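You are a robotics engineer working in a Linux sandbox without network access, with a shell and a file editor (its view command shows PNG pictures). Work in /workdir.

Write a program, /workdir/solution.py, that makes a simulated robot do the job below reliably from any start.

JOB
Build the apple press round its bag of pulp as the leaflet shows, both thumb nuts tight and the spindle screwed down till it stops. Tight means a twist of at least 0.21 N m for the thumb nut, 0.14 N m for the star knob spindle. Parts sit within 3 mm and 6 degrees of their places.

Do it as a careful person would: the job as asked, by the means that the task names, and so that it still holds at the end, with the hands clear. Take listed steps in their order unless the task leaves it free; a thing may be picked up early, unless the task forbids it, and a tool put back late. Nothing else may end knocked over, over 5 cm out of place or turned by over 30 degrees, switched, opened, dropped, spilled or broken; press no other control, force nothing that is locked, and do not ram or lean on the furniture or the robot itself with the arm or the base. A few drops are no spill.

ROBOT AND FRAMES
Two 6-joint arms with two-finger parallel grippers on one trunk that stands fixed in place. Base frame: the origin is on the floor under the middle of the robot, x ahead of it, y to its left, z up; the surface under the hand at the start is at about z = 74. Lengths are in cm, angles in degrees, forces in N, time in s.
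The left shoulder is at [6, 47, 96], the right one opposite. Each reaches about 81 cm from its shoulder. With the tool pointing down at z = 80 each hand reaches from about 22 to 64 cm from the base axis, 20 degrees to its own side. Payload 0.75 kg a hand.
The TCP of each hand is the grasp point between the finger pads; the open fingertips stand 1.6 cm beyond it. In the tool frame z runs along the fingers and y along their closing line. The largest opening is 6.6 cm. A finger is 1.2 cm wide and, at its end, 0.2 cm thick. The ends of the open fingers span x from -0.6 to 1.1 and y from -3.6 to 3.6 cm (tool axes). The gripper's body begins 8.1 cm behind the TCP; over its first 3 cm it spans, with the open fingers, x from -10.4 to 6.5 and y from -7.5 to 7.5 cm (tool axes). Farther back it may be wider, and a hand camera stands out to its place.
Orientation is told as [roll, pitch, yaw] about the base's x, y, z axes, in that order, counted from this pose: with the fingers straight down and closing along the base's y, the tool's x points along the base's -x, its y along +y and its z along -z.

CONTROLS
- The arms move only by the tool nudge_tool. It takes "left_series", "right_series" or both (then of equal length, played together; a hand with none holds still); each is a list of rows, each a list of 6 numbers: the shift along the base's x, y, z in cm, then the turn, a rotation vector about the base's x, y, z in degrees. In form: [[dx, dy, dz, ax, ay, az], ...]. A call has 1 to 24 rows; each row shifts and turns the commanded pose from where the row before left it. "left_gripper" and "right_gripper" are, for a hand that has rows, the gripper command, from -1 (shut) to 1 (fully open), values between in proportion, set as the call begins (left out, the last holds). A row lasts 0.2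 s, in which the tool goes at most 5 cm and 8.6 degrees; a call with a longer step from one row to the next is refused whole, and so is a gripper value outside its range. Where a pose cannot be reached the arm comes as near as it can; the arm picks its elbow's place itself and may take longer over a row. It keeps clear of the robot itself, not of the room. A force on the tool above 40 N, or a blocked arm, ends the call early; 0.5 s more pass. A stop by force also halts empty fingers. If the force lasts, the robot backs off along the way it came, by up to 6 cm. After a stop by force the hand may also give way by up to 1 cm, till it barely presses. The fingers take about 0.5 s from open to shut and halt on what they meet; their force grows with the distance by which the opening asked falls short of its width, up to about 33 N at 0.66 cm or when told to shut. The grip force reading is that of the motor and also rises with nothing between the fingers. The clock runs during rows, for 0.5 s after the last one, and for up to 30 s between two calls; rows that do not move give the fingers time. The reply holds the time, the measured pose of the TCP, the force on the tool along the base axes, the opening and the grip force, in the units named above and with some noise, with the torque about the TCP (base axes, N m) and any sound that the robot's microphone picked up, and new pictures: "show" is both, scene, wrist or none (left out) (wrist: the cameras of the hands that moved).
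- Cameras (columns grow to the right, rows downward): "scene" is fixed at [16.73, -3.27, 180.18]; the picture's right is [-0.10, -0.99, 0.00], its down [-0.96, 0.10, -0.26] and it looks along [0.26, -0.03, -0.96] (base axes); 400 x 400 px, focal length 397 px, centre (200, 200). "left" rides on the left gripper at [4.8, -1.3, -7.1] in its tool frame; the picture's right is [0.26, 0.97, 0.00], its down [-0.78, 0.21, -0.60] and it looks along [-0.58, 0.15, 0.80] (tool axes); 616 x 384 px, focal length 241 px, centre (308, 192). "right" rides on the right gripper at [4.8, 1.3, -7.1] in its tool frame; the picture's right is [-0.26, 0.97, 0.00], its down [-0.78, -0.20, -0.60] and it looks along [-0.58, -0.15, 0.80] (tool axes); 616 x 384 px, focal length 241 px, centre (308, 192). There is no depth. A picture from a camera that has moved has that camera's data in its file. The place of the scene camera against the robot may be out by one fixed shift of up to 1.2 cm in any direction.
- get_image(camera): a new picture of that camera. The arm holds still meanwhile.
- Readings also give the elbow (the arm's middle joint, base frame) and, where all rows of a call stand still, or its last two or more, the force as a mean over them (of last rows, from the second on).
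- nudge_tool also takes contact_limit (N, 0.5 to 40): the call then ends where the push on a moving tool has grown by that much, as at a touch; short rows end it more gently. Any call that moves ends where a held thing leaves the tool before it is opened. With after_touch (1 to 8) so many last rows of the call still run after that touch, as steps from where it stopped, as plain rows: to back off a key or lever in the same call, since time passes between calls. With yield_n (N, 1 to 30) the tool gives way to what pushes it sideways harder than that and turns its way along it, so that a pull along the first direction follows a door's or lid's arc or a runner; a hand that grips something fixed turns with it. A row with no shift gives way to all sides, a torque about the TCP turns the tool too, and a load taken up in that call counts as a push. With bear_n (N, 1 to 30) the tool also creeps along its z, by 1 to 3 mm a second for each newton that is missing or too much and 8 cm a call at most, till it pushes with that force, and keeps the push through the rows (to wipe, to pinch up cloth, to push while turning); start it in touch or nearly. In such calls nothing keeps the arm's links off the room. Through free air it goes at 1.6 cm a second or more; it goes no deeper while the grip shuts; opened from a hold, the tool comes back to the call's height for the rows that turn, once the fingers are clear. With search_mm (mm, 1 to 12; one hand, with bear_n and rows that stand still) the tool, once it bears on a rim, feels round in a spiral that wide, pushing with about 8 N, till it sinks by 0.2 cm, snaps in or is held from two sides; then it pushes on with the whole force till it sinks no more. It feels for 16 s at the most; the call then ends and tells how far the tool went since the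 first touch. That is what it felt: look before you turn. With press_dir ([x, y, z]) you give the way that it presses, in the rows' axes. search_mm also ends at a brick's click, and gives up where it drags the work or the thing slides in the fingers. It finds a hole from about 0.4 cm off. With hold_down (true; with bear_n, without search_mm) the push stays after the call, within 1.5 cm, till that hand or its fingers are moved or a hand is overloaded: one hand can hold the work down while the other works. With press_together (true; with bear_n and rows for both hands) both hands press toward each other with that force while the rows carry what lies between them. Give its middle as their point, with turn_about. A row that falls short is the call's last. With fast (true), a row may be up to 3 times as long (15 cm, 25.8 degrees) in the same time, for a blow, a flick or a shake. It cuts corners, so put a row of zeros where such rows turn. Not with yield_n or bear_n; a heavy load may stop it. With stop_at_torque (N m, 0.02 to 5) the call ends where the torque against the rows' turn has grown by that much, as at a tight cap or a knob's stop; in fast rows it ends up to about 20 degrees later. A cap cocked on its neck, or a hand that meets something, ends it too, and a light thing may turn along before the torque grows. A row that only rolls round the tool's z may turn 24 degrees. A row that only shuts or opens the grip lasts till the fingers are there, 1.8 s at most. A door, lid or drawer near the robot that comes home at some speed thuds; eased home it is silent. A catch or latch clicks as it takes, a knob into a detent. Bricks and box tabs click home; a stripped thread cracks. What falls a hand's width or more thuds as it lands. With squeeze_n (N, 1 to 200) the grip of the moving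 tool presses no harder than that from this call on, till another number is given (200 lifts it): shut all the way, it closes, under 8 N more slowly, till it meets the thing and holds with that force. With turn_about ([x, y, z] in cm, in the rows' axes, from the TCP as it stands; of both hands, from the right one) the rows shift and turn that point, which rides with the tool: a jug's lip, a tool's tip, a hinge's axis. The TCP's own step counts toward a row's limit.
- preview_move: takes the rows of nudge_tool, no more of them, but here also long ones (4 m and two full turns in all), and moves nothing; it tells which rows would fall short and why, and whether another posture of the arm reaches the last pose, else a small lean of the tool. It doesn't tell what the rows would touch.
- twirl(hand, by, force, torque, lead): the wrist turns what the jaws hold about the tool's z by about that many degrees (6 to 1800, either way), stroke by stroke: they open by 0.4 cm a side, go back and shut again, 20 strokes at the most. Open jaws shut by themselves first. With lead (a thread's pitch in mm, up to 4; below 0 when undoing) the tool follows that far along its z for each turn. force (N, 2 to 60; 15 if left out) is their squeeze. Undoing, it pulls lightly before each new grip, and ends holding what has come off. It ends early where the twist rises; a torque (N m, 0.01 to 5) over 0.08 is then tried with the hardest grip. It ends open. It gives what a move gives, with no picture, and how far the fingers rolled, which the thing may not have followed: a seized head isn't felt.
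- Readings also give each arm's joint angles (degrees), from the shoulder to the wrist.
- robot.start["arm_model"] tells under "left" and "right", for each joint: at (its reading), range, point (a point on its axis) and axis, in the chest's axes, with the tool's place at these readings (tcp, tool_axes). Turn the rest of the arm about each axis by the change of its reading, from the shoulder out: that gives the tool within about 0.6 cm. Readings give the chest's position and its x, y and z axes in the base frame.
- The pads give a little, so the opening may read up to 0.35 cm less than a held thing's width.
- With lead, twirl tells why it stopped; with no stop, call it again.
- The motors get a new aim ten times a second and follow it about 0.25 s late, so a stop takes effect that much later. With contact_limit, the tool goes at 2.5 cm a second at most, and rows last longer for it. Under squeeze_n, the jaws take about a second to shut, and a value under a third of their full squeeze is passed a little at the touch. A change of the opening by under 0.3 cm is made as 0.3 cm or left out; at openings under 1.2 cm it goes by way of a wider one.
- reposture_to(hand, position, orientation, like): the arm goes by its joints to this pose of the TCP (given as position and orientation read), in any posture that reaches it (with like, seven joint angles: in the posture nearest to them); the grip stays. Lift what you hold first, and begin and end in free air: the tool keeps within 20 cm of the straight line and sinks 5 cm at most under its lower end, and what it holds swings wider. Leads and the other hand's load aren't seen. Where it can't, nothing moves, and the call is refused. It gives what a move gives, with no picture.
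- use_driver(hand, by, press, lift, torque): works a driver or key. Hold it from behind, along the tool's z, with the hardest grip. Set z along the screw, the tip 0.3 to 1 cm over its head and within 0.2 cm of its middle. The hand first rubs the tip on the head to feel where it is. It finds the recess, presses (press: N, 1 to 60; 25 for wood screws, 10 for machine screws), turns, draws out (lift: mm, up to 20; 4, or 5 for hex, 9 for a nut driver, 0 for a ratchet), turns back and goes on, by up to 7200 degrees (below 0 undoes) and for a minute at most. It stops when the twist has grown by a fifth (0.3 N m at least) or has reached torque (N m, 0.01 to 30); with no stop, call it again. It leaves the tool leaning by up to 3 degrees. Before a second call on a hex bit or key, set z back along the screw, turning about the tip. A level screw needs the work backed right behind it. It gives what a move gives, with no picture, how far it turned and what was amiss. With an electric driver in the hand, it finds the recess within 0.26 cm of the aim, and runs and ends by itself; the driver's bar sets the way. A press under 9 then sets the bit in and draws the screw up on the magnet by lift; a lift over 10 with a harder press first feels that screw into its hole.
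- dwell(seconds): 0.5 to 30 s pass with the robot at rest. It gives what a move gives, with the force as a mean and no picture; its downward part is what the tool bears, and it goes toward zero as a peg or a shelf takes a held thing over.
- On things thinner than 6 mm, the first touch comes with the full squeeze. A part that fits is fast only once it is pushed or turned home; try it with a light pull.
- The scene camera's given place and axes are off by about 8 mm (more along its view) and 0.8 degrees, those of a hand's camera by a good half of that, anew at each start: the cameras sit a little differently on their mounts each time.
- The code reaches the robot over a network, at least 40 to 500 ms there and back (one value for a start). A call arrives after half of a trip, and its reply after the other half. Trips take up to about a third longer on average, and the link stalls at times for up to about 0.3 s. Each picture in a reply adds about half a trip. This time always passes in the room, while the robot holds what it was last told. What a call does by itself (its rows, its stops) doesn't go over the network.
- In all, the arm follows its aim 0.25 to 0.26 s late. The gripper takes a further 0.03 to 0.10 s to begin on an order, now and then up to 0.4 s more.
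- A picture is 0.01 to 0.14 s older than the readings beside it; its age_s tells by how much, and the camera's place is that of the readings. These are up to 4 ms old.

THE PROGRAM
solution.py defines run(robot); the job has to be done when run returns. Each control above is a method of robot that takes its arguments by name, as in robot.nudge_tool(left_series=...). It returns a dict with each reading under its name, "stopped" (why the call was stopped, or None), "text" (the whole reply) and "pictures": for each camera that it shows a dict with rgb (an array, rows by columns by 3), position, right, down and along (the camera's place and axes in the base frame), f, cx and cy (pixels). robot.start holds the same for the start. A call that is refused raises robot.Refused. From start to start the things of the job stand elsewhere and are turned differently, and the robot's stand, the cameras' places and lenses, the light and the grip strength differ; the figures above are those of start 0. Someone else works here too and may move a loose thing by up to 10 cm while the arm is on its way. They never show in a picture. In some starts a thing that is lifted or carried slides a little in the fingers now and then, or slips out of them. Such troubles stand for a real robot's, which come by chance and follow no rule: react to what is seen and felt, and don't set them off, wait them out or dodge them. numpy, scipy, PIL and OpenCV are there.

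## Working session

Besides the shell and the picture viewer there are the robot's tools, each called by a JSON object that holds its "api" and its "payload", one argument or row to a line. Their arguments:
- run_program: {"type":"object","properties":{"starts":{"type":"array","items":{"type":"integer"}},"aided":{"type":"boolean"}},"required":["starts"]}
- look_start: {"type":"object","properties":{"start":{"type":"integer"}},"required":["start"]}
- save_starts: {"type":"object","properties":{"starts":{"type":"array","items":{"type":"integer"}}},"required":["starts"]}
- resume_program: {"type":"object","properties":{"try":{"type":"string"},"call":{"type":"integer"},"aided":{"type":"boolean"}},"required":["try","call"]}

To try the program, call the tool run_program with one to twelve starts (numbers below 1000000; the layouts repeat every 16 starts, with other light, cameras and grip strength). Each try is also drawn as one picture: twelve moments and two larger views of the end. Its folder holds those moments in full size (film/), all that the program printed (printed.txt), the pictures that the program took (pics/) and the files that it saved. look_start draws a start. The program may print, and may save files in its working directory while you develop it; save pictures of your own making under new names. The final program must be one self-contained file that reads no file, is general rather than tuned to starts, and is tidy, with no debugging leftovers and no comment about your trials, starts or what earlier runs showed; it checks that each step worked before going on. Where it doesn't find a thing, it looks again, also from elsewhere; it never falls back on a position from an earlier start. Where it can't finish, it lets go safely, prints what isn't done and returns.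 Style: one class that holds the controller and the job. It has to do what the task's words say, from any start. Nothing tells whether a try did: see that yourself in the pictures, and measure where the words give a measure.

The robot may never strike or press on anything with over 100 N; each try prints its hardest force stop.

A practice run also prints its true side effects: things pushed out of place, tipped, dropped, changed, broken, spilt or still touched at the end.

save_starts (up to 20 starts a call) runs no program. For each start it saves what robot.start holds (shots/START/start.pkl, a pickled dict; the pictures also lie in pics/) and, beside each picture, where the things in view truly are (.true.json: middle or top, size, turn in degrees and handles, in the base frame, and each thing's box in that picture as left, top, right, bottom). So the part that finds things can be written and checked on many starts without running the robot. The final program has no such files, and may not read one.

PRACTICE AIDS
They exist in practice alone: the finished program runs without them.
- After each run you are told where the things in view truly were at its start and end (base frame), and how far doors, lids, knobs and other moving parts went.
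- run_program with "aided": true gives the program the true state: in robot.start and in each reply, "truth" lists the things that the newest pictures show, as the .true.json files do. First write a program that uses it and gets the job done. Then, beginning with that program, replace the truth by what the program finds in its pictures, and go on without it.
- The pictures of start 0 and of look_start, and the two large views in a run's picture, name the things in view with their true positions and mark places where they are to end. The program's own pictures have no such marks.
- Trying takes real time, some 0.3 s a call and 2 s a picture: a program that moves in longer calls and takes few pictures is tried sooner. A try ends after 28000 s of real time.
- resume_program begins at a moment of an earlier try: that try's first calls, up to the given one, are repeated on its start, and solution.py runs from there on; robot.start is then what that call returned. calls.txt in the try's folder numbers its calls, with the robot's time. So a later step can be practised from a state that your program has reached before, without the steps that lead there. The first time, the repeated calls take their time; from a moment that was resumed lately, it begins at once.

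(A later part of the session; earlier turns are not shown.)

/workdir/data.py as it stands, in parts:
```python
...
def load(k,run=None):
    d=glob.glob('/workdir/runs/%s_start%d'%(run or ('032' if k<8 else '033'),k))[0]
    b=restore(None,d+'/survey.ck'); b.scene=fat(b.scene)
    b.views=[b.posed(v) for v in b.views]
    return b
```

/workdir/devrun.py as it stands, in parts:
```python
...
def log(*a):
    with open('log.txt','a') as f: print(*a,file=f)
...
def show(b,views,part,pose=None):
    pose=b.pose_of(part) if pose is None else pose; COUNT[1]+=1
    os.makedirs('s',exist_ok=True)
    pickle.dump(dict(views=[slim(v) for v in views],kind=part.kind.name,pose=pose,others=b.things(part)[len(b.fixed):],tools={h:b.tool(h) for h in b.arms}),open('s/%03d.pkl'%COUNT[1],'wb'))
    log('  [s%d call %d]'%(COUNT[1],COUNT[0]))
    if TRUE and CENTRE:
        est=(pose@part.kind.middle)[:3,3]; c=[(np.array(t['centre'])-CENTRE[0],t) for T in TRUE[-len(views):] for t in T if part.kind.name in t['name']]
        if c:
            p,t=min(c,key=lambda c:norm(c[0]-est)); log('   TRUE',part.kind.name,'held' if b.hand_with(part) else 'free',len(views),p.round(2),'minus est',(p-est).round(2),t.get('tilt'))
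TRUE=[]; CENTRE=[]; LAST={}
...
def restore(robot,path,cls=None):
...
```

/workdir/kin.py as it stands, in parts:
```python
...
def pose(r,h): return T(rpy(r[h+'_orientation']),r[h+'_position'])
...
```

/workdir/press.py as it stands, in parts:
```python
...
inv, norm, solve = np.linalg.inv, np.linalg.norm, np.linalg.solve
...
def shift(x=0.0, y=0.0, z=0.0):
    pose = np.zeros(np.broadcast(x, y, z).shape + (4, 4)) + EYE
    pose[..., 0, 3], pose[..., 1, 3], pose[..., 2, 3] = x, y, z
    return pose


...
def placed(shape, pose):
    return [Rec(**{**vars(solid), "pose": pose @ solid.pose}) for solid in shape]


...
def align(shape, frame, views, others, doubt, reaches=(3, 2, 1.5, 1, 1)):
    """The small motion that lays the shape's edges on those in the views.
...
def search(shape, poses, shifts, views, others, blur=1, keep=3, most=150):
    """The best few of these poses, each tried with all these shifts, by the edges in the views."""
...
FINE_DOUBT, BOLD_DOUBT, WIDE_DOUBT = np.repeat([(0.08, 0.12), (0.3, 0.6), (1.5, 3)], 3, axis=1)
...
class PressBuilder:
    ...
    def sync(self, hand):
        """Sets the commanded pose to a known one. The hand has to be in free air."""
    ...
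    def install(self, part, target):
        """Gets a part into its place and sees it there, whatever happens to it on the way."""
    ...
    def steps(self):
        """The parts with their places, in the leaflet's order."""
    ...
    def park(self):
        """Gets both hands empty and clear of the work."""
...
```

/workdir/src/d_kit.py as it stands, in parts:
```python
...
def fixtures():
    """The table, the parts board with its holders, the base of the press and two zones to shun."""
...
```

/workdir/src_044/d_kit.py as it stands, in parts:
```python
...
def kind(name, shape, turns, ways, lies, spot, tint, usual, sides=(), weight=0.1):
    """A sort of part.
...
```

```bash
cd /workdir; grep CHECKPOINT runs/052_start79/log.txt | head -20; python - <<'E'
import re
s=open('devrun.py').read()
s=s.replace("(p-est).round(2),t.get('tilt'))","(p-est).round(2),t.get('tilt'),'yaw',t.get('yaw'),round(float(np.degrees(np.arctan2(pose[1,0],pose[0,0])))%180,1))")
open('devrun.py','w').write(s)
E
cat > solution.py <<'E'
import sys; sys.path.insert(0,'/workdir')
from devrun import *
@guard
def run(robot):
    b=restore(robot,'/workdir/runs/052_start79/step1.ck')
    for h in b.arms: b.sync(h)
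    for part,target in list(b.steps())[2:4]:
        log('STEP'); b.install(part,target)
    b.park()
E
cat src/b_vision.py
```

```text
CHECKPOINT stock 87 cpu 39 clock 147.8
CHECKPOINT step0 161 cpu 46 clock 277.7
CHECKPOINT step1 233 cpu 55 clock 387.7
CHECKPOINT step2 549 cpu 268 clock 1062.9
CHECKPOINT step3 619 cpu 277 clock 1167.2
CHECKPOINT step4 688 cpu 284 clock 1269.8
CHECKPOINT step5 728 cpu 288 clock 1340.1
CHECKPOINT step6 773 cpu 291 clock 1414.9
CHECKPOINT step7 995 cpu 312 clock 1692.9
CHECKPOINT step8 1028 cpu 315 clock 1742.4
CHECKPOINT step9 1064 cpu 320 clock 1795.0
CHECKPOINT step10 1240 cpu 336 clock 2009.0
CHECKPOINT step11 1286 cpu 339 clock 2063.7
CHECKPOINT step12 1329 cpu 344 clock 2116.8
CHECKPOINT step13 1368 cpu 346 clock 2166.2
CHECKPOINT step14 1399 cpu 349 clock 2206.5
CHECKPOINT step15 1474 cpu 361 clock 2306.4
CHECKPOINT step16 1685 cpu 372 clock 2758.4
CHECKPOINT step17 1910 cpu 378 clock 3196.4

# ---------------------------------------------------------------- pictures

def view_of(picture):
    """A picture with its camera's pose (as read, in the base frame)."""
    pose = shift(*picture["position"])
    u, _, v = np.linalg.svd(np.c_[picture["right"], picture["down"], picture["along"]])
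    pose[:3, :3] = u @ v
    rgb = np.array(picture["rgb"], np.uint8)
    tone = 16 * np.sqrt(cv2.GaussianBlur(rgb.astype(np.float32), (0, 0), 0.6) + 4)
    return Rec(rgb=rgb, tone=tone, pose=pose, f=picture["f"], robot=[], maps={},
               centre=np.array([picture["cx"], picture["cy"]]) - 0.5)


def project(view, points):
    local = (points - view.pose[:3, 3]) @ view.pose[:3, :3]
    return local[..., :2] / local[..., 2:].clip(1e-3, None) * view.f + view.centre


def in_frame(view, pixels, margin=3):
    size = np.array(view.rgb.shape[1::-1])
    return ((pixels > margin) & (pixels < size - 1 - margin)).all(-1)


def sample(image, pixels):
    """The image's values at a 2-D array of pixel places."""
    return cv2.remap(image, pixels.astype(np.float32), None, cv2.INTER_LINEAR,
                     borderMode=cv2.BORDER_REPLICATE)


def tint_at(view, points):
    """Brightness, red over green and green over blue, as logarithms, at a 2-D array of points."""
    logs = np.log(sample(view.rgb, project(view, points)) + 8.0)
    return logs @ [[1 / 3, 1, 0], [1 / 3, -1, 1], [1 / 3, 0, -1]]


def likeness(kind, tints, ground):
    """How likely these tints show this sort of part and not the ground, in light or in shade."""
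    own = np.exp(-0.5 * (((tints - kind.tint[0]) / kind.tint[1]) ** 2).sum(-1))
    bare = np.exp(-0.5 * (((tints - ground + (0.1, 0, 0)) / (0.22, 0.05, 0.06)) ** 2).sum(-1))
    return own / (own + 3 * bare + 0.1)


def in_sight(view, points, others):
    """Which points the view shows, clear of the other things and of the robot."""
    eye = view.pose[:3, 3]
    seen = in_frame(view, project(view, points))
    seen[seen] = ~hidden(view.robot, eye, points[seen], -0.06)
    seen[seen] = ~hidden(others, eye, points[seen])
    return seen


def seen_edges(view, shape, others):
    """The edges of a shape that the view shows, but for those seen end on."""
    edges = outline(shape, view.pose[:3, 3])
    edges = edges[in_sight(view, edges[:, :3], shape + others)]
    return edges[angle_between(edges[:, 3:], edges[:, :3] - view.pose[:3, 3]) % 172 > 8]


def edge_normals(view, edges):
    """The pixels of these edge points, and the normals of the edges there."""
    pixels = project(view, edges[:, :3])
    tangent = unit(project(view, edges[:, :3] + 0.01 * edges[:, 3:]) - pixels)
    return pixels, tangent[:, ::-1] * (-1, 1)


def nearest_edge(view, pixels, normals, reach):
    """Offset (px) along each normal to the likeliest edge in the picture, and its contrast."""
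    offsets = span(2.5 * reach + 1.5, 0.5)
    line = pixels[:, None] + offsets[:, None] * normals[:, None]
    aside = 1.2 * normals[:, None, ::-1] * (1, -1)
    colour = sum(sample(view.tone, line + k * aside) for k in (-1, 0, 1)) / 3
    slope = norm(colour[:, 2:] - colour[:, :-2], axis=2)
    before, here, after = slope[:, :-2], slope[:, 1:-1], slope[:, 2:]
    offsets = offsets[2:-2] + 0.25 * (before - after) / np.minimum(before - 2 * here + after, -1e-6)
    contrast = np.where((here > before) & (here >= after) & (here > 3), here, 0)
    offsets = np.where(contrast > 0, offsets, 0)
    best = (np.sqrt(contrast) * np.exp(-0.35 * (offsets / reach) ** 2)).argmax(1)
    return offsets[np.arange(len(best)), best], contrast[np.arange(len(best)), best]


def align(shape, frame, views, others, doubt, reaches=(3, 2, 1.5, 1, 1)):
    """The small motion that lays the shape's edges on those in the views.

    `doubt` is how far the shape may be off, along and about the axes of `frame`. The result
    also tells the share of edges that were met and how firmly the pictures fix the motion.
    """
    prior = np.diag(1.0 / np.square(doubt))
    six, start, sets = np.zeros(6), EYE, []
    for k, reach in enumerate([*reaches, reaches[-1]]):
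        now = frame @ motion(six)
        if k in (0, len(reaches) - 2):
            start = now
            sets = [seen_edges(v, placed(shape, now @ inv(frame)), others) for v in views]
        carry = now @ inv(start)
        firmness, pull, met = np.zeros((6, 6)), np.zeros(6), [np.zeros(0)]
        for view, edges in zip(views, sets):
            if not len(edges):
                continue
            edges = moved_edges(carry, edges)
            pixels, normals = edge_normals(view, edges)
            offset, contrast = nearest_edge(view, pixels, normals, reach)
            depth = (edges[:, :3] - view.pose[:3, 3]) @ view.pose[:3, 2]
            inward = -(normals * (pixels - view.centre)).sum(1)
            rate = np.c_[view.f * normals, inward] / depth[:, None] @ view.pose[:3, :3].T
            lever = np.cross(edges[:, :3] - now[:3, 3], rate) * np.pi / 180
            rows = np.hstack([rate @ now[:3, :3], lever @ now[:3, :3]])
            weight = np.clip(contrast / 15, 0, 1) / (1 + (offset / (0.6 * reach)) ** 2) / reach
            firmness += rows.T @ (rows * weight[:, None])
            pull += rows.T @ (weight * offset)
            met.append(np.clip(contrast / 8, 0, 1) * np.exp(-0.5 * (offset / 0.8) ** 2))
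        if k < len(reaches):
            six = six_of(motion(six) @ motion(solve(firmness + prior, pull - prior @ six)))
    met = np.concatenate(met)
    return Rec(change=now @ inv(frame), six=six, doubt=doubt, firmness=firmness, count=len(met),
               share=met.sum() / (len(met) + 5))


def edge_maps(view, blur):
    """How strong an edge runs near each pixel, for eight directions of its normal."""
    if blur not in view.maps:
        smooth = cv2.GaussianBlur(view.tone, (0, 0), 0.7)
        dx, dy = [cv2.Sobel(smooth, -1, *order, scale=1 / 8) for order in ((1, 0), (0, 1))]
        xx, xy, yy = (dx * dx).sum(2), (dx * dy).sum(2), (dy * dy).sum(2)
        lead, strength = np.arctan2(2 * xy, xx - yy), np.sqrt(xx + yy)
        strength = np.clip((strength - 2) / 8, 0, 1)
        maps = []
        for k in range(8):
            one = strength * np.clip(np.cos(lead - k * np.pi / 4), 0, 1) ** 4
            one = cv2.GaussianBlur(one.astype(np.float32), (0, 0), blur)
            maps.append(np.pad(one - cv2.blur(one, (12 * blur + 1,) * 2), 1))
        view.maps = {blur: np.round(127 * np.array(maps)).astype(np.int8)}
    return view.maps[blur]


def search(shape, poses, shifts, views, others, blur=1, keep=3, most=150):
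    """The best few of these poses, each tried with all these shifts, by the edges in the views."""
    found = []
    for pose in poses:
        score, count = np.zeros(len(shifts)), 20
        for view in views:
            edges = seen_edges(view, placed(shape, pose), others)
            edges = edges[::len(edges) // most + 1]
            normals = edge_normals(view, edges)[1]
            way = np.round(np.arctan2(normals[:, 1], normals[:, 0]) * 8 / np.pi).astype(int) % 8
            maps = edge_maps(view, blur)
            pixels = project(view, edges[:, :3] + shifts[:, None]) + 1.5
            column = pixels[..., 0].clip(0, maps.shape[2] - 1).astype(int)
            row = pixels[..., 1].clip(0, maps.shape[1] - 1).astype(int)
            score += maps[way, row, column].sum(1, dtype=float)
            count += len(edges)
        for _ in range(2):
            best = score.argmax()
            found.append((score[best] / count, shift(*shifts[best]) @ pose))
            score[norm(shifts - shifts[best], axis=1) < 0.6] = -np.inf
    return [pose for _, pose in sorted(found, key=lambda pair: -pair[0])[:keep]]
```

{"api": "resume_program", "payload": {
  "try": "052_start79",
  "call": 233,
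  "aided": true
}}

```text
start 79: the program ran to its end; ended at 1194 s after 283 calls; force stops 0; side effects: none; picture: runs/053_start79/film.png
truly, at the start (base frame, cm): stave middle [56.5, 26.0, 79.1], turned -90.0 degrees; stave middle [56.5, 20.2, 79.1], turned -90.0 degrees; stave middle [56.5, 14.4, 79.1], turned -90.0 degrees; stave middle [56.5, 8.6, 79.1], turned -90.0 degrees; stave middle [48.0, 26.0, 79.1], turned -90.0 degrees; stave middle [48.0, 20.2, 79.1], turned -90.0 degrees; stave middle [48.0, 14.4, 79.1], turned -90.0 degrees; stave middle [48.0, 8.6, 79.1], turned -90.0 degrees; stave middle [39.5, 26.0, 79.1], turned -90.0 degrees; stave middle [39.5, 20.2, 79.1], turned -90.0 degrees; steel hoop middle [32.6, -34.0, 75.8], turned 118.0 degrees; apple pulp bag middle [41.7, -52.5, 78.0], turned -157.0 degrees; pressing plate middle [50.5, -27.0, 76.8], turned -90.0 degrees; cross beam middle [58.5, -34.0, 76.9], turned -90.0 degrees; black sleeve middle [53.4, 14.0, 76.7], turned -106.0 degrees; black sleeve middle [35.3, -18.4, 76.7], turned 85.0 degrees
truly, at the end (base frame, cm): stave middle [53.0, -9.6, 81.7], turned -106.0 degrees; stave middle [53.4, -6.3, 81.8], turned -72.0 degrees; stave middle [51.1, -12.3, 81.7], turned -144.0 degrees; stave middle [51.1, -3.7, 81.7], turned -36.0 degrees; stave middle [48.0, 26.0, 79.1], turned -90.0 degrees; stave middle [48.0, 20.2, 79.1], turned -90.0 degrees; stave middle [48.0, 14.4, 79.1], turned -90.0 degrees; stave middle [48.0, 8.6, 79.1], turned -90.0 degrees; stave middle [39.5, 26.0, 79.1], turned -90.0 degrees; stave middle [39.5, 20.2, 79.1], turned -90.0 degrees; steel hoop middle [32.6, -34.0, 75.8], turned 118.0 degrees; apple pulp bag middle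 [41.7, -52.5, 78.0], turned -157.0 degrees; pressing plate middle [50.5, -27.0, 76.8], turned -90.0 degrees; cross beam middle [58.5, -34.0, 76.9], turned -90.0 degrees; black sleeve middle [53.4, 14.0, 76.7], turned -106.0 degrees; black sleeve middle [35.3, -18.4, 76.7], turned 84.0 degrees
Trouble: the stave isn't where it was.
Trouble: the stave isn't where it was.
```

```bash
cd /workdir; ./lf 053 79 "STEP" 90 150 | grep -v "^watch"
```

```text
STEP
MOVE stave left w2.37 h8.42 t36 cost 5.2 drop 0.00 [ 8.5 22.4  0.8]->[-5.   1.6  3.5]
part [ 0.07  0.01  0.    0.2  -0.38  0.95] 0.79 89
   TRUE stave free 1 [ 8.5 22.4  5.1] minus est [-0.05  0.01 -0.  ] 0 yaw -90.0 1.0
shut 2.28 2.37 [ 0.06 -0.01  0.03]
lift [ 0.04 -0.03  0.09] 2.28 [-0.5  0.2 -4.2]
grip [-0.01 -0.05 -0.05 -0.59 -0.53 -0.57] 0.72 164
   TRUE stave held 2 [-5.   1.6 10.3] minus est [-0.02 -0.02  0.08] 0 yaw -108.0 163.0
enter [0. 0. 0.] [0. 0. 0.] [ 0.01  0.04 -0.34] [-0.1 -1.9  3.4]
  push [-0.    0.01  0.15] [-0.2 -0.3  1.7]
grip [ 0.01 -0.01 -0.09 -2.42 -0.48 -3.23] 0.71 133
   TRUE stave held 2 [-5.   1.7  7.9] minus est [0.07 0.04 0.04] 1 yaw -109.0 166.2
seat [0.01 0.   0.11] (0, 0, 0) [ 2.  -1.7  2.6]
part [-0.02 -0.01 -0.04 -0.02 -0.21  1.49] 0.73 174
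   TRUE stave free 2 [-5.   1.7  7.7] minus est [ 0.08  0.07 -0.01] 0 yaw -109.0 163.5
MOVE stave right w0.98 h8.37 t6 cost 0.9 drop 0.00 [-5.1  1.6  3.5]->[ 3.1 -4.3  3.5]
part [-0.    0.06 -0.01 -0.    0.38 -1.  ] 0.47 93
   TRUE stave free 1 [-5.   1.7  7.7] minus est [ 0.05  0.01 -0.  ] 0 yaw -109.0 162.5
TROUBLE the stave isn't where it was [3.0, 2.08]
identify stave True False w 0.81 s 0.77 c 0.16 63 1 [15.05  8.83  0.3 ] [ 0.08  0.99 -0.06]
   TRUE stave free 1 [ 8.5 16.6  5.1] minus est [-6.55  7.77  4.8 ] 0 yaw -90.0 26.6
identify stave True False w 0.84 s 0.82 c 0.08 58 2 [20.62 -2.07  0.28] [0.06 1.   0.01]
   TRUE stave free 2 [ 5.  -1.6  7.7] minus est [-15.62   0.47   7.42] 0 yaw -106.0 37.8
identify stave True False w 0.83 s 0.63 c 0.71 156 3 [-5.02  1.6   7.74] [-0.02  0.    1.  ]
   TRUE stave free 2 [-5.   1.7  7.7] minus est [ 0.02  0.1  -0.04] 0 yaw -109.0 165.4
identify stave True False w 0.88 s 0.72 c 0.58 48 2 [13.04 30.62  1.14] [-0.33  0.94  0.12]
   TRUE stave free 2 [ 0.  28.2  5.1] minus est [-13.04  -2.42   3.96] 0 yaw -90.0 122.5
identify stave False False w 0.76 s 0.56 c 0.71 218 5 [-5.08  1.63  7.74] [-0.   -0.01  1.  ]
   TRUE stave free 2 [-5.   1.7  7.7] minus est [ 0.08  0.07 -0.04] 0 yaw -109.0 162.9
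identify stave False False w 0.76 s 0.56 c 0.71 218 5 [-5.08  1.63  7.74] [-0.   -0.01  1.  ]
   TRUE stave free 2 [-5.   1.7  7.7] minus est [ 0.08  0.07 -0.04] 0 yaw -109.0 162.9
identify stave True False w 0.81 s 0.62 c 0.65 320 5 [-5.06  1.63  7.76] [-0. -0.  1.]
   TRUE stave free 2 [-5.   1.7  7.7] minus est [ 0.06  0.07 -0.06] 0 yaw -109.0 162.1
identify stave True True w 0.81 s 0.63 c 0.65 320 5 [-5.06  1.64  7.76] [-0.  0.  1.]
   TRUE stave free 2 [-5.   1.7  7.7] minus est [ 0.06  0.06 -0.06] 0 yaw -109.0 161.9
MOVE stave right w0.98 h8.37 t6 cost 0.9 drop 0.00 [-5.1  1.6  3.5]->[ 3.1 -4.3  3.5]
part [ 0.01  0.06 -0.01  0.3  -0.07 -0.84] 0.52 93
   TRUE stave free 1 [-5.   1.7  7.7] minus est [ 0.05  0.03 -0.06] 0 yaw -109.0 161.0
TROUBLE the stave isn't where it was [3.0, 2.08]
identify stave True False w 0.79 s 0.58 c 0.75 167 2 [13.52 10.58  2.2 ] [-0.46 -0.88  0.15]
   TRUE stave free 2 [ 8.5 16.6  5.1] minus est [-5.02  6.02  2.9 ] 0 yaw -90.0 89.5
identify stave True False w 0.90 s 0.73 c 0.59 84 1 [ 4.22 -0.28  7.76] [ 0.08 -0.12  0.99]
   TRUE stave free 1 [ 5.  -1.6  7.7] minus est [ 0.78 -1.32 -0.06] 0 yaw -106.0 167.2
identify stave True False w 0.91 s 0.72 c 0.67 65 4 [-4.85  1.56  7.46] [ 0.09 -0.06  0.99]
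   TRUE stave free 2 [-5.   1.7  7.7] minus est [-0.15  0.14  0.24] 0 yaw -109.0 160.2
identify stave True False w 0.85 s 0.67 c 0.63 163 5 [ 4.48 -1.38  7.82] [ 0.02 -0.01  1.  ]
   TRUE stave free 2 [ 5.  -1.6  7.7] minus est [ 0.52 -0.22 -0.12] 0 yaw -106.0 12.2
identify stave True False w 0.84 s 0.64 c 0.71 202 5 [-5.07  1.66  7.57] [ 0.02 -0.02  1.  ]
   TRUE stave free 2 [-5.   1.7  7.7] minus est [0.07 0.04 0.13] 0 yaw -109.0 160.5
identify stave True True w 0.87 s 0.66 c 0.71 210 5 [-5.04  1.64  7.57] [ 0.01 -0.02  1.  ]
   TRUE stave free 2 [-5.   1.7  7.7] minus est [0.04 0.06 0.13] 0 yaw -109.0 160.3
MOVE stave right w0.98 h8.37 t6 cost 0.9 drop 0.00 [-5.1  1.7  3.3]->[ 3.1 -4.3  3.5]
part [ 0.09  0.1   0.   -0.29 -0.52  0.76] 0.64 93
   TRUE stave free 1 [-5.   1.7  7.7] minus est [-0.01 -0.06  0.12] 0 yaw -109.0 161.1
shut 0.89 0.98 [0.02 0.12 0.04]
lift [ 0.03 -0.06  0.11] 0.89 [-0.3  0.  -4.2]
grip [-0.14 -0.01  0.   -0.01  1.29 -0.65] 0.61 144
   TRUE stave held 2 [ 2.9 -4.3 10. ] minus est [-0.07 -0.06  0.15] 1 yaw -144.0 126.6
enter [0. 0. 0.] [0. 0. 0.] [-0.08 -0.04 -0.23] [1.7 1.8 1.3]
grip [ 0.1   0.02 -0.11  0.39 -0.34  0.08] 0.68 123
   TRUE stave held 2 [ 3.  -4.4  8.1] minus est [-0.04 -0.05  0.04] 1 yaw -145.0 126.0
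seat [-0.02 -0.07  0.31] (0, 0, 0) [0.4 0.7 1.6]
grip [ 0.02  0.03 -0.08  0.18 -0.17 -0.06] 0.66 120
   TRUE stave held 2 [ 3.  -4.4  7.8] minus est [-0.03 -0.06  0.01] 1 yaw -145.0 126.1
seat [-0.04 -0.05  0.04] [0. 0. 0.] [-5.  -3.4  2.3]
part [-0.04 -0.    0.    0.18 -0.09 -0.13] 0.67 140
   TRUE stave free 2 [ 3.1 -4.3  7.7] minus est [ 0.03  0.01 -0.05] 0 yaw -144.0 125.9
STEP
MOVE stave left w2.56 h8.53 t30 cost 9.2 drop 0.00 [ 8.5 16.6  0.8]->[-5.   1.6  3.5]
part [-0.01  0.02  0.01 -0.02 -0.18  0.07] 0.82 89
   TRUE stave free 1 [ 8.5 16.6  5.1] minus est [ 0.03 -0.02 -0.01] 0 yaw -90.0 0.1
shut 2.44 2.56 [0.01 0.01 0.08]
lift [ 0.04 -0.05  0.19] 2.44 [-1.2  0.4 -4.4]
grip [-0.02 -0.02 -0.2  -0.74 -1.1  -1.67] 0.78 155
   TRUE stave held 2 [-5.   1.6 10.1] minus est [ 0.07 -0.11 -0.13] 1 yaw -108.0 164.4
enter [0. 0. 0.] [0. 0. 0.] [-0.19  0.06 -0.7 ] [-0.1  0.   5.7]
  push [-0.12  0.11  0.1 ] [ 1.6 -1.5  3.5]
grip [-0.03  0.02  0.11  0.19  1.93  0.91] 0.71 132
   TRUE stave held 2 [-4.9  1.6  8. ] minus est [ 0.04 -0.02  0.02] 2 yaw -110.0 160.8
seat [0.04 0.07 0.23] (0, 0, 0) [ 1.5 -3.3  2. ]
grip [ 0.06 -0.02 -0.09 -0.5   0.89 -0.42] 0.74 128
   TRUE stave held 2 [-4.9  1.6  7.7] minus est [ 0.06 -0.06 -0.09] 2 yaw -109.0 162.5
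seat [0.06 0.05 0.04] [0. 0. 0.] [ 4.3 -6.2  5.9]
part [ 0.02 -0.01 -0.01 -0.35 -0.75 -2.66] 0.71 154
   TRUE stave free 2 [-5.1  1.6  7.7] minus est [-0.03 -0.06 -0.04] 0 yaw -110.0 159.3
MOVE stave right w2.37 h9.10 t24 cost 4.4 drop 0.70 [-5.   1.6  3.5]->[3.1 4.3 3.5]
part [-0.07  0.02  0.03  0.06  0.41 -0.07] 0.79 93
```

```bash
cd /workdir; export OMP_NUM_THREADS=1 OPENBLAS_NUM_THREADS=1; cat > t56.py <<'E'
import sys,glob,re,pickle
from devrun import *
from collections import defaultdict
for d in sorted(glob.glob('runs/052_start*')):
    L=open(d+'/log.txt').read().split('\n'); res=defaultdict(list); first=False
    for i,l in enumerate(L):
        if l.startswith('MOVE'):
            w=l.split(); kind,hand,wd=w[1],w[2],w[3]; first=True
        if l.startswith('grip') and L[i+1].startswith('  [s') and kind==sys.argv[1] and first:
            first=False
            n=int(re.search(r's(\d+)',L[i+1]).group(1)); s=pickle.load(open(d+'/s/%03d.pkl'%n,'rb'))
            g=inv(s['tools'][hand])@s['pose']
            ask=(np.degrees(np.arctan2(g[1,1],g[1,0]))+45)%90-45; lean=np.degrees(np.arcsin(g[1,2]))
            res[hand,wd].append((ask,lean))
    for k,v in sorted(res.items()): print(d[-2:],k,'ask',np.array(v)[:,0].round(1),'lean',np.array(v)[:,1].round(1))
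E
python t56.py stave
```

```text
72 ('left', 'w0.98') ask [ 1.   0.5 -0. ] lean [ 1.3  0.9 -0.1]
72 ('left', 'w2.37') ask [-0.8 -1.  -0.8 -0.2  0.2 -0.9] lean [ 0.7  0.1 -0.4  0.4 -0.8 -0.3]
72 ('left', 'w2.56') ask [-20.2] lean [-0.1]
72 ('right', 'w0.98') ask [-0.2 -0.7] lean [0.1 0.1]
72 ('right', 'w2.37') ask [ 0.9  1.1 -0.3] lean [ 0.9  0.1 -0.1]
73 ('left', 'w0.98') ask [1.7 0.5] lean [-0. -0.]
73 ('left', 'w2.37') ask [ 1.  -0.   0.1 -0.3 -1.3 -0.7 -0.6] lean [-1.  -1.1 -0.2 -0.  -0.9 -0.1 -0.1]
73 ('left', 'w2.56') ask [-21.8] lean [-0.4]
73 ('right', 'w0.98') ask [0.8 0.8 0.2 0.2 0.7] lean [ 0.3 -0.2  0.   0.3  0.5]
74 ('left', 'w0.98') ask [-0.6  0.9  0.1] lean [ 0.4  0.  -0. ]
74 ('left', 'w2.37') ask [ 1.1 -0.1 -0.5  1.9  1.3 -1.7 -1.3  1.1] lean [ 0.5 -0.4  0.4 -0.4 -0.   0.1 -3.3  0.6]
74 ('left', 'w2.56') ask [-23.8] lean [0.1]
74 ('right', 'w0.98') ask [-0.] lean [0.3]
74 ('right', 'w2.37') ask [0.9] lean [-0.6]
74 ('right', 'w2.56') ask [19.4] lean [0.2]
75 ('left', 'w0.98') ask [ 0.5  0.3 -0.3] lean [ 0.5  0.2 -0.3]
75 ('left', 'w2.37') ask [-0.6  0.2 -0.6  0.2  0.9  0.9 -0.1] lean [-0.1 -0.4 -0.6 -0.6  0.3 -0.7  0.7]
75 ('left', 'w2.56') ask [ 21.8 -22.9] lean [ 0.1 -0.9]
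75 ('right', 'w0.98') ask [0.2] lean [0.2]
75 ('right', 'w2.37') ask [3.] lean [0.4]
75 ('right', 'w2.56') ask [21.2] lean [0.9]
76 ('left', 'w0.98') ask [-0.4 -0.5] lean [0.9 0.2]
76 ('left', 'w2.37') ask [-0.7 -0.8 -0.1 -0.9 -0.1 -0.6] lean [ 0.3 -0.3 -0.6  0.2  0.3  0.2]
76 ('left', 'w2.56') ask [-23.2 -22.4] lean [ 0.3 -0.3]
76 ('right', 'w0.98') ask [-0.5 -0.  -0.1] lean [0.6 0.2 0.3]
76 ('right', 'w2.37') ask [-0.5  1. ] lean [-0.3  0.5]
76 ('right', 'w2.39') ask [1.8] lean [-0.2]
76 ('right', 'w2.56') ask [1.3] lean [-0.]
77 ('left', 'w0.98') ask [ 0.  -0.2] lean [0.  0.2]
77 ('left', 'w2.37') ask [-0.3  0.5  0.5 -0.5] lean [ 0.2 -0.4 -1.2 -0.3]
77 ('left', 'w2.56') ask [-22.6 -22.7 -24.  -22. ] lean [0.3 0.2 0.4 0.7]
77 ('right', 'w0.98') ask [ 0.2 -0.1 -0.2] lean [0.2 0.2 0.2]
77 ('right', 'w2.37') ask [ 0.4 -0.2  0.4] lean [ 0.5 -0.6 -0.3]
78 ('left', 'w0.98') ask [-0.7 -1.1  0.9] lean [ 0.8  0.1 -0.1]
78 ('left', 'w2.37') ask [-0.1 -0.3 -0.4 -0.  -0.5 -1.7 -0.1] lean [-0.4  0.7 -1.3 -0.8 -0.5  0.5 -0.6]
78 ('left', 'w2.56') ask [ 22.3 -22.1] lean [-0.  -0.1]
78 ('right', 'w0.98') ask [-0.1] lean [0.]
78 ('right', 'w2.37') ask [-0.] lean [0.8]
78 ('right', 'w2.56') ask [21.5] lean [0.3]
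79 ('left', 'w0.98') ask [-2.6 -1.2 -0. ] lean [ 0.1 -0.3  0.4]
79 ('left', 'w2.37') ask [-0.   1.7 -4.7 -1.7 -4.6 -1.7] lean [ 0.2 -0.5 -0.4  0.5 -1.  -1.1]
79 ('left', 'w2.38') ask [-4.9 -5.4 -4.3] lean [-0.8  0.  -0. ]
79 ('left', 'w2.56') ask [-24.2] lean [-0.4]
79 ('right', 'w0.98') ask [-0.2 -0.3 -0.3] lean [ 0.3  0.2 -0.2]
79 ('right', 'w2.37') ask [2.  1.5 0.9] lean [-0.5 -1.1 -0.3]
80 ('left', 'w0.98') ask [0.3 0.8 0.1] lean [0.4 0.7 0.1]
80 ('left', 'w2.37') ask [-1.6 -1.4 -0.5 -1.2 -1.4 -0.7] lean [-1.1 -0.7 -1.2 -0.2 -0.5 -1.9]
80 ('left', 'w2.56') ask [-21.6] lean [-0.1]
80 ('right', 'w0.98') ask [-0.2 -0.5] lean [0.5 0.2]
80 ('right', 'w2.37') ask [0.3 0.4] lean [0.8 0.7]
80 ('right', 'w2.56') ask [22.8] lean [0.]
81 ('left', 'w0.98') ask [ 2.  -0.6  0.5  0.1 -0.2  0.3 -0.1  0.2] lean [ 1.6 -0.2  0.9 -0.3  0.2 -0.2 -0.2 -0.2]
81 ('left', 'w2.37') ask [ 0.6 -1.3] lean [-0.3 -0.5]
```

```bash
cd /workdir; export OMP_NUM_THREADS=1 OPENBLAS_NUM_THREADS=1; cat > t57.py <<'E'
import sys,glob,re,pickle
import numpy as np
from collections import defaultdict
U=dict(stave=.8,hoop=.7,bag=.63,plate=.73,sleeve=.8,beam=.82,nut=.78,spindle=.62)
for d in sorted(glob.glob('runs/052_start*')+glob.glob('runs/04[67]_start*')):
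    L=open(d+'/log.txt').read().split('\n'); fx=defaultdict(list); sv=defaultdict(list); res=defaultdict(list); first=False; stock=False
    for i,l in enumerate(L):
        w=l.split()
        if l.startswith('CHECKPOINT stock'): stock=True
        if l.startswith('  fix'): (fx if stock else sv)[w[1]].append(float(w[2]))
        if l.startswith('MOVE'): kind,hand=w[1],w[2]; first=True
        if l.startswith('grip'): first=False
        if l.startswith('part') and first:
            first=False; res[hand].append((kind,float(w[-2])/U[kind]))
    for h in ('left','right'):
        r=np.array([x for _,x in res[h]]); r=r[r>.35]
        if len(r): print(d[-11:],h[0],'survey %.2f later %.2f'%(np.median(sv[h]),np.median(fx[h])),'confirm med %.2f min %.2f'%(np.median(r),r.min()),[(k,round(x,2)) for k,x in res[h] if x<.78][:6])
E
python t57.py
```

```text
Traceback (most recent call last):
  File "/workdir/t57.py", line 6, in <module>
    L=open(d+'/log.txt').read().split('\n'); fx=defaultdict(list); sv=defaultdict(list); res=defaultdict(list); first=False; stock=False
      ~~~~^^^^^^^^^^^^^^
FileNotFoundError: [Errno 2] No such file or directory: 'runs/046_start66/log.txt'
```

```bash
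cd /workdir; export OMP_NUM_THREADS=1 OPENBLAS_NUM_THREADS=1; sed -i "s/04\[67\]/04[57]/" t57.py; python t57.py; ls runs | tail -40 | tr '\n' ' '
```

```text
045_start48 l survey nan later 0.71 confirm med 0.92 min 0.80 []
045_start48 r survey nan later 0.73 confirm med 0.97 min 0.79 []
045_start49 l survey nan later 0.77 confirm med 0.99 min 0.91 []
045_start49 r survey nan later 0.66 confirm med 0.99 min 0.85 []
045_start50 l survey nan later 0.79 confirm med 1.04 min 0.95 []
045_start50 r survey nan later 0.69 confirm med 0.96 min 0.80 []
045_start52 l survey nan later 0.77 confirm med 1.06 min 0.83 [('nut', 0.0)]
045_start52 r survey nan later 0.72 confirm med 1.01 min 0.91 []
045_start54 l survey nan later 0.73 confirm med 0.99 min 0.90 []
045_start54 r survey nan later 0.67 confirm med 0.99 min 0.79 []
045_start56 l survey nan later 0.81 confirm med 1.07 min 0.90 []
045_start56 r survey nan later 0.71 confirm med 0.91 min 0.68 [('stave', 0.77), ('hoop', 0.21), ('bag', 0.68), ('spindle', 0.71), ('spindle', 0.73)]
045_start57 l survey nan later 0.70 confirm med 1.04 min 0.91 [('sleeve', 0.14)]
045_start57 r survey nan later 0.79 confirm med 0.96 min 0.84 []
045_start58 l survey nan later 0.72 confirm med 1.02 min 0.81 []
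045_start58 r survey nan later 0.78 confirm med 1.03 min 0.65 [('nut', 0.69), ('nut', 0.65)]
045_start60 l survey nan later 0.79 confirm med 1.03 min 0.97 []
045_start60 r survey nan later 0.80 confirm med 0.98 min 0.74 [('spindle', 0.74)]
045_start62 l survey nan later 0.74 confirm med 1.02 min 0.86 []
045_start62 r survey nan later 0.81 confirm med 0.99 min 0.81 []
047_start49 l survey nan later 0.80 confirm med 1.02 min 1.01 []
047_start50 l survey nan later 0.77 confirm med 1.04 min 0.96 []
047_start50 r survey nan later 0.66 confirm med 0.96 min 0.74 [('spindle', 0.74)]
047_start54 l survey nan later 0.74 confirm med 0.97 min 0.91 []
047_start54 r survey nan later 0.66 confirm med 1.00 min 0.73 [('spindle', 0.73)]
047_start57 l survey nan later 0.69 confirm med 1.05 min 0.86 []
047_start57 r survey nan later 0.80 confirm med 0.95 min 0.86 [('hoop', 0.24)]
047_start64 l survey nan later 0.83 confirm med 1.07 min 1.01 []
047_start64 r survey nan later 0.80 confirm med 1.05 min 0.92 []
047_start67 l survey nan later 0.78 confirm med 0.99 min 0.95 []
047_start67 r survey nan later 0.73 confirm med 1.03 min 0.84 []
047_start68 l survey nan later 0.75 confirm med 1.01 min 0.83 []
047_start68 r survey nan later 0.70 confirm med 1.00 min 0.79 []
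047_start69 l survey nan later 0.79 confirm med 1.04 min 0.91 []
047_start69 r survey nan later 0.68 confirm med 0.94 min 0.78 [('bag', 0.78)]
047_start70 l survey nan later 0.75 confirm med 0.96 min 0.86 []
047_start71 l survey nan later 0.80 confirm med 1.07 min 0.88 []
047_start71 r survey nan later 0.80 confirm med 1.02 min 0.81 []
052_start72 l survey 0.81 later 0.82 confirm med 1.09 min 0.96 []
052_start72 r survey 0.78 later 0.75 confirm med 0.97 min 0.75 [('stave', 0.75)]
052_start73 l survey 0.78 later 0.80 confirm med 1.09 min 0.96 []
052_start73 r survey 0.81 later 0.79 confirm med 0.99 min 0.79 [('hoop', 0.11)]
052_start74 l survey 0.72 later 0.70 confirm med 0.94 min 0.70 [('sleeve', 0.7)]
052_start74 r survey 0.72 later 0.68 confirm med 0.90 min 0.76 [('stave', 0.76), ('bag', 0.76)]
052_start75 l survey 0.80 later 0.79 confirm med 1.01 min 0.85 []
052_start75 r survey 0.82 later 0.79 confirm med 0.96 min 0.75 [('bag', 0.75), ('spindle', 0.76)]
052_start76 l survey 0.80 later 0.80 confirm med 1.05 min 0.94 []
052_start76 r survey 0.85 later 0.81 confirm med 1.02 min 0.68 [('bag', 0.68)]
052_start77 l survey 0.80 later 0.82 confirm med 1.07 min 0.89 [('nut', 0.03)]
052_start77 r survey 0.81 later 0.79 confirm med 0.99 min 0.91 []
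052_start78 l survey 0.77 later 0.76 confirm med 1.01 min 0.86 []
052_start78 r survey 0.85 later 0.81 confirm med 1.01 min 0.87 []
052_start79 l survey 0.81 later 0.82 confirm med 0.98 min 0.56 [('nut', 0.56)]
052_start79 r survey 0.72 later 0.71 confirm med 0.77 min 0.50 [('stave', 0.71), ('stave', 0.69), ('stave', 0.61), ('stave', 0.77), ('spindle', 0.6), ('spindle', 0.71)]
052_start80 l survey 0.81 later 0.84 confirm med 1.06 min 0.87 []
052_start80 r survey 0.81 later 0.78 confirm med 1.01 min 0.79 [('nut', 0.04)]
052_start81 l survey 0.82 later 0.84 confirm med 1.04 min 0.95 []
052_start81 r survey 0.82 later 0.79 confirm med 1.05 min 0.85 [('hoop', 0.11)]
042_start45 043_start45 044_start43 045_start48 045_start49 045_start50 045_start52 045_start54 045_start56 045_start57 045_start58 045_start60 045_start62 046_start66 046_start70 047_start49 047_start50 047_start54 047_start57 047_start64 047_start67 047_start68 047_start69 047_start70 047_start71 048_start49 049_start49 050_start49 051_start64 052_start72 052_start73 052_start74 052_start75 052_start76 052_start77 052_start78 052_start79 052_start80 052_start81 053_start79 
numpy/_core/fromnumeric.py:3860: RuntimeWarning: Mean of empty slice.
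  return _methods._mean(a, axis=axis, dtype=dtype,
numpy/_core/_methods.py:144: RuntimeWarning: invalid value encountered in scalar divide
  ret = ret.dtype.type(ret / rcount)
```

```bash
cd /workdir; export OMP_NUM_THREADS=1 OPENBLAS_NUM_THREADS=1; cat > t58.py <<'E'
import sys,glob,re,pickle,cv2
import numpy as np
from collections import defaultdict
U=dict(stave=.8,hoop=.7,bag=.63,plate=.73,sleeve=.8,beam=.82,nut=.78,spindle=.62)
def blur(rgb):
    g=16*np.sqrt(rgb.astype(np.float32).mean(2)+4)
    def gr(s):
        a=cv2.GaussianBlur(g,(0,0),s); return np.hypot(cv2.Sobel(a,-1,1,0,scale=1/8),cv2.Sobel(a,-1,0,1,scale=1/8))
    a,b=gr(0.6),gr(2.0)
    m=(b>np.percentile(b,97))&(a>=cv2.dilate(a,np.ones((3,3)))*0.9)
    n=g-cv2.GaussianBlur(g,(0,0),1.5); flat=b<np.percentile(b,30)
    return np.median(a[m]/b[m]),n[flat].std(),np.median(rgb),(rgb.max(2)>=254).mean()
out=[]
for d in sorted(glob.glob('runs/052_start*')+glob.glob('runs/045_start*')):
    L=open(d+'/log.txt').read().split('\n'); res=defaultdict(list); first=False
    for i,l in enumerate(L):
        w=l.split()
        if l.startswith('MOVE'): kind,hand=w[1],w[2]; first=True
        if l.startswith('grip'): first=False
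        if l.startswith('part') and first:
            first=False; res[hand].append((kind,float(w[-2])/U[kind]))
    for h in ('left','right'):
        r=np.array([x for _,x in res[h]]); r=r[r>.35]
        fs=sorted(glob.glob(d+'/pics/*_%s.png'%h))[1:9]
        if not fs or not len(r): continue
        B=np.median([blur(cv2.imread(f)[...,::-1]) for f in fs],0)
        out.append((B[0],d[-2:],h[0],'sharp %.2f noise %.2f bright %d sat %.2f'%tuple(B),'confirm med %.2f min %.2f'%(np.median(r),r.min())))
for o in sorted(out): print(*o[1:])
E
python t58.py
```

```text
79 r sharp 1.82 noise 0.98 bright 77 sat 0.00 confirm med 0.77 min 0.50
54 r sharp 1.89 noise 1.45 bright 83 sat 0.00 confirm med 0.99 min 0.79
48 l sharp 1.92 noise 1.21 bright 84 sat 0.00 confirm med 0.92 min 0.80
50 r sharp 1.93 noise 1.09 bright 76 sat 0.00 confirm med 0.96 min 0.80
57 l sharp 1.94 noise 1.97 bright 62 sat 0.00 confirm med 1.04 min 0.91
49 r sharp 1.94 noise 1.54 bright 79 sat 0.00 confirm med 0.99 min 0.85
56 r sharp 1.95 noise 1.41 bright 72 sat 0.00 confirm med 0.91 min 0.68
74 l sharp 1.95 noise 1.08 bright 74 sat 0.00 confirm med 0.94 min 0.70
74 r sharp 1.97 noise 1.00 bright 74 sat 0.00 confirm med 0.90 min 0.76
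58 l sharp 2.06 noise 1.96 bright 92 sat 0.00 confirm med 1.02 min 0.81
62 l sharp 2.07 noise 1.22 bright 82 sat 0.00 confirm med 1.02 min 0.86
72 r sharp 2.09 noise 1.64 bright 91 sat 0.00 confirm med 0.97 min 0.75
52 r sharp 2.11 noise 1.83 bright 83 sat 0.00 confirm med 1.01 min 0.91
54 l sharp 2.12 noise 1.81 bright 88 sat 0.00 confirm med 0.99 min 0.90
48 r sharp 2.15 noise 2.07 bright 83 sat 0.00 confirm med 0.97 min 0.79
78 l sharp 2.18 noise 1.73 bright 77 sat 0.00 confirm med 1.01 min 0.86
80 r sharp 2.24 noise 1.85 bright 80 sat 0.00 confirm med 1.01 min 0.79
76 l sharp 2.26 noise 1.63 bright 77 sat 0.00 confirm med 1.05 min 0.94
49 l sharp 2.27 noise 1.44 bright 75 sat 0.00 confirm med 0.99 min 0.91
58 r sharp 2.28 noise 1.77 bright 98 sat 0.00 confirm med 1.03 min 0.65
72 l sharp 2.28 noise 1.65 bright 81 sat 0.00 confirm med 1.09 min 0.96
75 l sharp 2.28 noise 1.78 bright 88 sat 0.00 confirm med 1.01 min 0.85
79 l sharp 2.31 noise 1.31 bright 85 sat 0.00 confirm med 0.98 min 0.56
77 l sharp 2.33 noise 1.61 bright 81 sat 0.00 confirm med 1.07 min 0.89
50 l sharp 2.34 noise 1.86 bright 92 sat 0.04 confirm med 1.04 min 0.95
80 l sharp 2.35 noise 1.43 bright 90 sat 0.00 confirm med 1.06 min 0.87
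77 r sharp 2.36 noise 1.97 bright 75 sat 0.00 confirm med 0.99 min 0.91
52 l sharp 2.38 noise 1.92 bright 90 sat 0.00 confirm med 1.06 min 0.83
57 r sharp 2.39 noise 1.49 bright 84 sat 0.00 confirm med 0.96 min 0.84
73 r sharp 2.41 noise 1.66 bright 71 sat 0.00 confirm med 0.99 min 0.79
56 l sharp 2.42 noise 2.04 bright 72 sat 0.00 confirm med 1.07 min 0.90
73 l sharp 2.43 noise 2.31 bright 64 sat 0.00 confirm med 1.09 min 0.96
75 r sharp 2.49 noise 2.59 bright 73 sat 0.00 confirm med 0.96 min 0.75
81 r sharp 2.53 noise 2.57 bright 87 sat 0.00 confirm med 1.05 min 0.85
60 r sharp 2.54 noise 2.15 bright 74 sat 0.03 confirm med 0.98 min 0.74
81 l sharp 2.55 noise 2.60 bright 82 sat 0.01 confirm med 1.04 min 0.95
60 l sharp 2.57 noise 2.78 bright 89 sat 0.07 confirm med 1.03 min 0.97
76 r sharp 2.65 noise 2.97 bright 83 sat 0.00 confirm med 1.02 min 0.68
62 r sharp 2.67 noise 2.10 bright 82 sat 0.01 confirm med 0.99 min 0.81
78 r sharp 2.77 noise 2.81 bright 80 sat 0.00 confirm med 1.01 min 0.87
```

```bash
cd /workdir; export OMP_NUM_THREADS=1 OPENBLAS_NUM_THREADS=1; cat > t59.py <<'E'
import sys,glob,re,pickle,cv2
from devrun import *
from collections import defaultdict
def base(rgb): return 16*np.sqrt(cv2.GaussianBlur(rgb.astype(np.float32),(0,0),0.6)+4)
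def grain(t): return np.median(abs(t-cv2.GaussianBlur(t,(0,0),1.5)))
def gain(rgb):
    t=base(rgb); return t*np.clip(G0/grain(t),1,1.7)
def sharpen(rgb):
    t=base(rgb); fine=t-cv2.GaussianBlur(t,(0,0),1.5); return t+fine*np.clip(G0/np.median(abs(fine))-1,0,1.5)
def sharpen2(rgb):
    t=base(rgb); fine=t-cv2.GaussianBlur(t,(0,0),1.5); return t+fine*np.clip(2*(G0/np.median(abs(fine))-1),0,2)
G0=float(sys.argv[1])
fixed=fixtures()
for st,hh in [(79,'right'),(79,'left'),(74,'left'),(74,'right'),(72,'right'),(77,'right'),(81,'left')]:
    d='runs/052_start%d'%st; L=open(d+'/log.txt').read().split('\n'); first=False; R=[]; gs=[]
    for i,l in enumerate(L):
        w=l.split()
        if l.startswith('MOVE'): kind,hand=w[1],w[2]; first=True
        if l.startswith('grip'): first=False
        if l.startswith('part') and first and hand==hh:
            first=False; n=int(re.search(r's(\d+)',L[i+1]).group(1)); s=pickle.load(open(d+'/s/%03d.pkl'%n,'rb')); K=getattr(press,kind.upper())
            if float(w[-2])/K.usual<.35: continue
            v=s['views'][0]; r=[]; gs.append(grain(base(v.rgb)))
            for f in base,gain,sharpen,sharpen2:
                v.tone=f(v.rgb); v.maps={}
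                a=align(placed(K.shape,s['pose']),shift(*s['pose'][:3,3]),[v],fixed+s['others'],(.15,.15,.03,1,1,1),(2,1.5,1,1,1)); fs=[]
                for dx,dy in (1.5,2.2),(-1.5,-2.2),(-2,2):
                    p=shift(dx,dy)@s['pose']; b=align(placed(K.shape,p),shift(*p[:3,3]),[v],fixed+s['others'],(.15,.15,.03,1,1,1),(2,1.5,1,1,1)); fs.append(b.share/K.usual)
                r+=[a.share/K.usual,np.mean(fs)]
            R.append(r)
    R=np.array(R); print(st,hh,len(R),'grain %.2f..%.2f'%(min(gs),max(gs)),'true med',np.median(R[:,::2],0).round(2),'min',R[:,::2].min(0).round(2),'false',R[:,1::2].mean(0).round(2))
E
python t59.py 0.9
```

```text
79 right 23 grain 0.32..0.60 true med [0.78 0.85 0.88 0.89] min [0.52 0.58 0.64 0.72] false [0.24 0.31 0.3  0.34]
79 left 14 grain 0.36..0.53 true med [1.01 1.01 1.02 1.03] min [0.55 0.58 0.6  0.68] false [0.18 0.23 0.23 0.25]
74 left 16 grain 0.34..0.53 true med [0.96 0.97 0.98 0.99] min [0.82 0.83 0.84 0.85] false [0.2  0.25 0.25 0.28]
74 right 12 grain 0.27..0.62 true med [0.94 0.96 1.   1.01] min [0.78 0.78 0.8  0.82] false [0.25 0.33 0.31 0.37]
72 right 13 grain 0.56..0.89 true med [0.99 0.99 0.99 0.99] min [0.77 0.77 0.77 0.77] false [0.29 0.32 0.3  0.32]
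77 right 15 grain 0.61..1.00 true med [0.98 0.98 1.   1.01] min [0.93 0.93 0.93 0.93] false [0.31 0.33 0.32 0.34]
81 left 15 grain 0.72..1.05 true med [1.04 1.04 1.04 1.04] min [0.95 0.95 0.95 0.95] false [0.21 0.21 0.21 0.21]
```

```bash
cd /workdir; export OMP_NUM_THREADS=1 OPENBLAS_NUM_THREADS=1; cat > t60.py <<'E'
import sys,glob,re,pickle,cv2
from devrun import *
def base(rgb): return 16*np.sqrt(cv2.GaussianBlur(rgb.astype(np.float32),(0,0),0.6)+4)
def sharpen2(rgb):
    t=base(rgb); fine=t-cv2.GaussianBlur(t,(0,0),1.5); return t+fine*np.clip(2*(G0/np.median(abs(fine))-1),0,2)
G0=float(sys.argv[1])
fixed=fixtures()
for st in 79,74,72:
    d='runs/052_start%d'%st; L=open(d+'/log.txt').read().split('\n'); R=[]
    for i,l in enumerate(L):
        w=l.split()
        if l.startswith('MOVE'): kind,hand=w[1],w[2]
        if l.startswith(('part','grip')) and L[i+1].startswith('  [s') and L[i+2].startswith('   TRUE'):
            s=pickle.load(open(d+'/s/%03d.pkl'%int(re.search(r's(\d+)',L[i+1]).group(1)),'rb')); K=getattr(press,s['kind'].upper())
            if len(s['views'])<2: continue
            true=np.array(re.search(r'\[([^\]]*)\]',L[i+2]).group(1).split(),float); r=[]
            if norm(true-(s['pose']@K.middle)[:3,3])>.5: continue
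            for f in base,sharpen2:
                vs=[]
                for v in s['views']:
                    v=Rec(**vars(v)); v.tone=f(v.rgb); v.maps={}
                    fx=align(fixed,v.pose,[v],s['others']+placed(K.shape,s['pose']),FINE_DOUBT,(2,1.5,1,1)); v.pose=inv(fx.change)@v.pose; vs.append(v)
                a=align(placed(K.shape,s['pose']),s['pose']@K.middle,vs,fixed+s['others'],(.2,.2,.2,3,3,3),(2,1.5,1,1,1))
                r.append([*(true-(a.change@s['pose']@K.middle)[:3,3]),a.share/K.usual,fx.share])
            R.append(r)
    R=np.array(R); print(st,len(R)); print(' rms',np.sqrt((R[...,:3]**2).mean(0)).round(3).tolist(),'mean',R[...,:3].mean(0).round(3).tolist(),'share',R[...,3].mean(0).round(2),R[...,3].min(0).round(2),'fix',R[...,4].mean(0).round(2))
E
python t60.py 0.75
```

```text
79 118
 rms [[0.064, 0.056, 0.052], [0.063, 0.054, 0.051]] mean [[0.039, -0.012, -0.006], [0.038, -0.011, -0.004]] share [0.97 0.99] [0.74 0.78] fix [0.76 0.78]
74 105
 rms [[0.057, 0.078, 0.05], [0.059, 0.08, 0.05]] mean [[-0.009, 0.03, 0.013], [-0.01, 0.032, 0.013]] share [0.89 0.93] [0.66 0.76] fix [0.69 0.73]
72 77
 rms [[0.039, 0.038, 0.049], [0.039, 0.038, 0.049]] mean [[0.008, -0.006, 0.009], [0.008, -0.006, 0.009]] share [1. 1.] [0.91 0.91] fix [0.8  0.81]
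```

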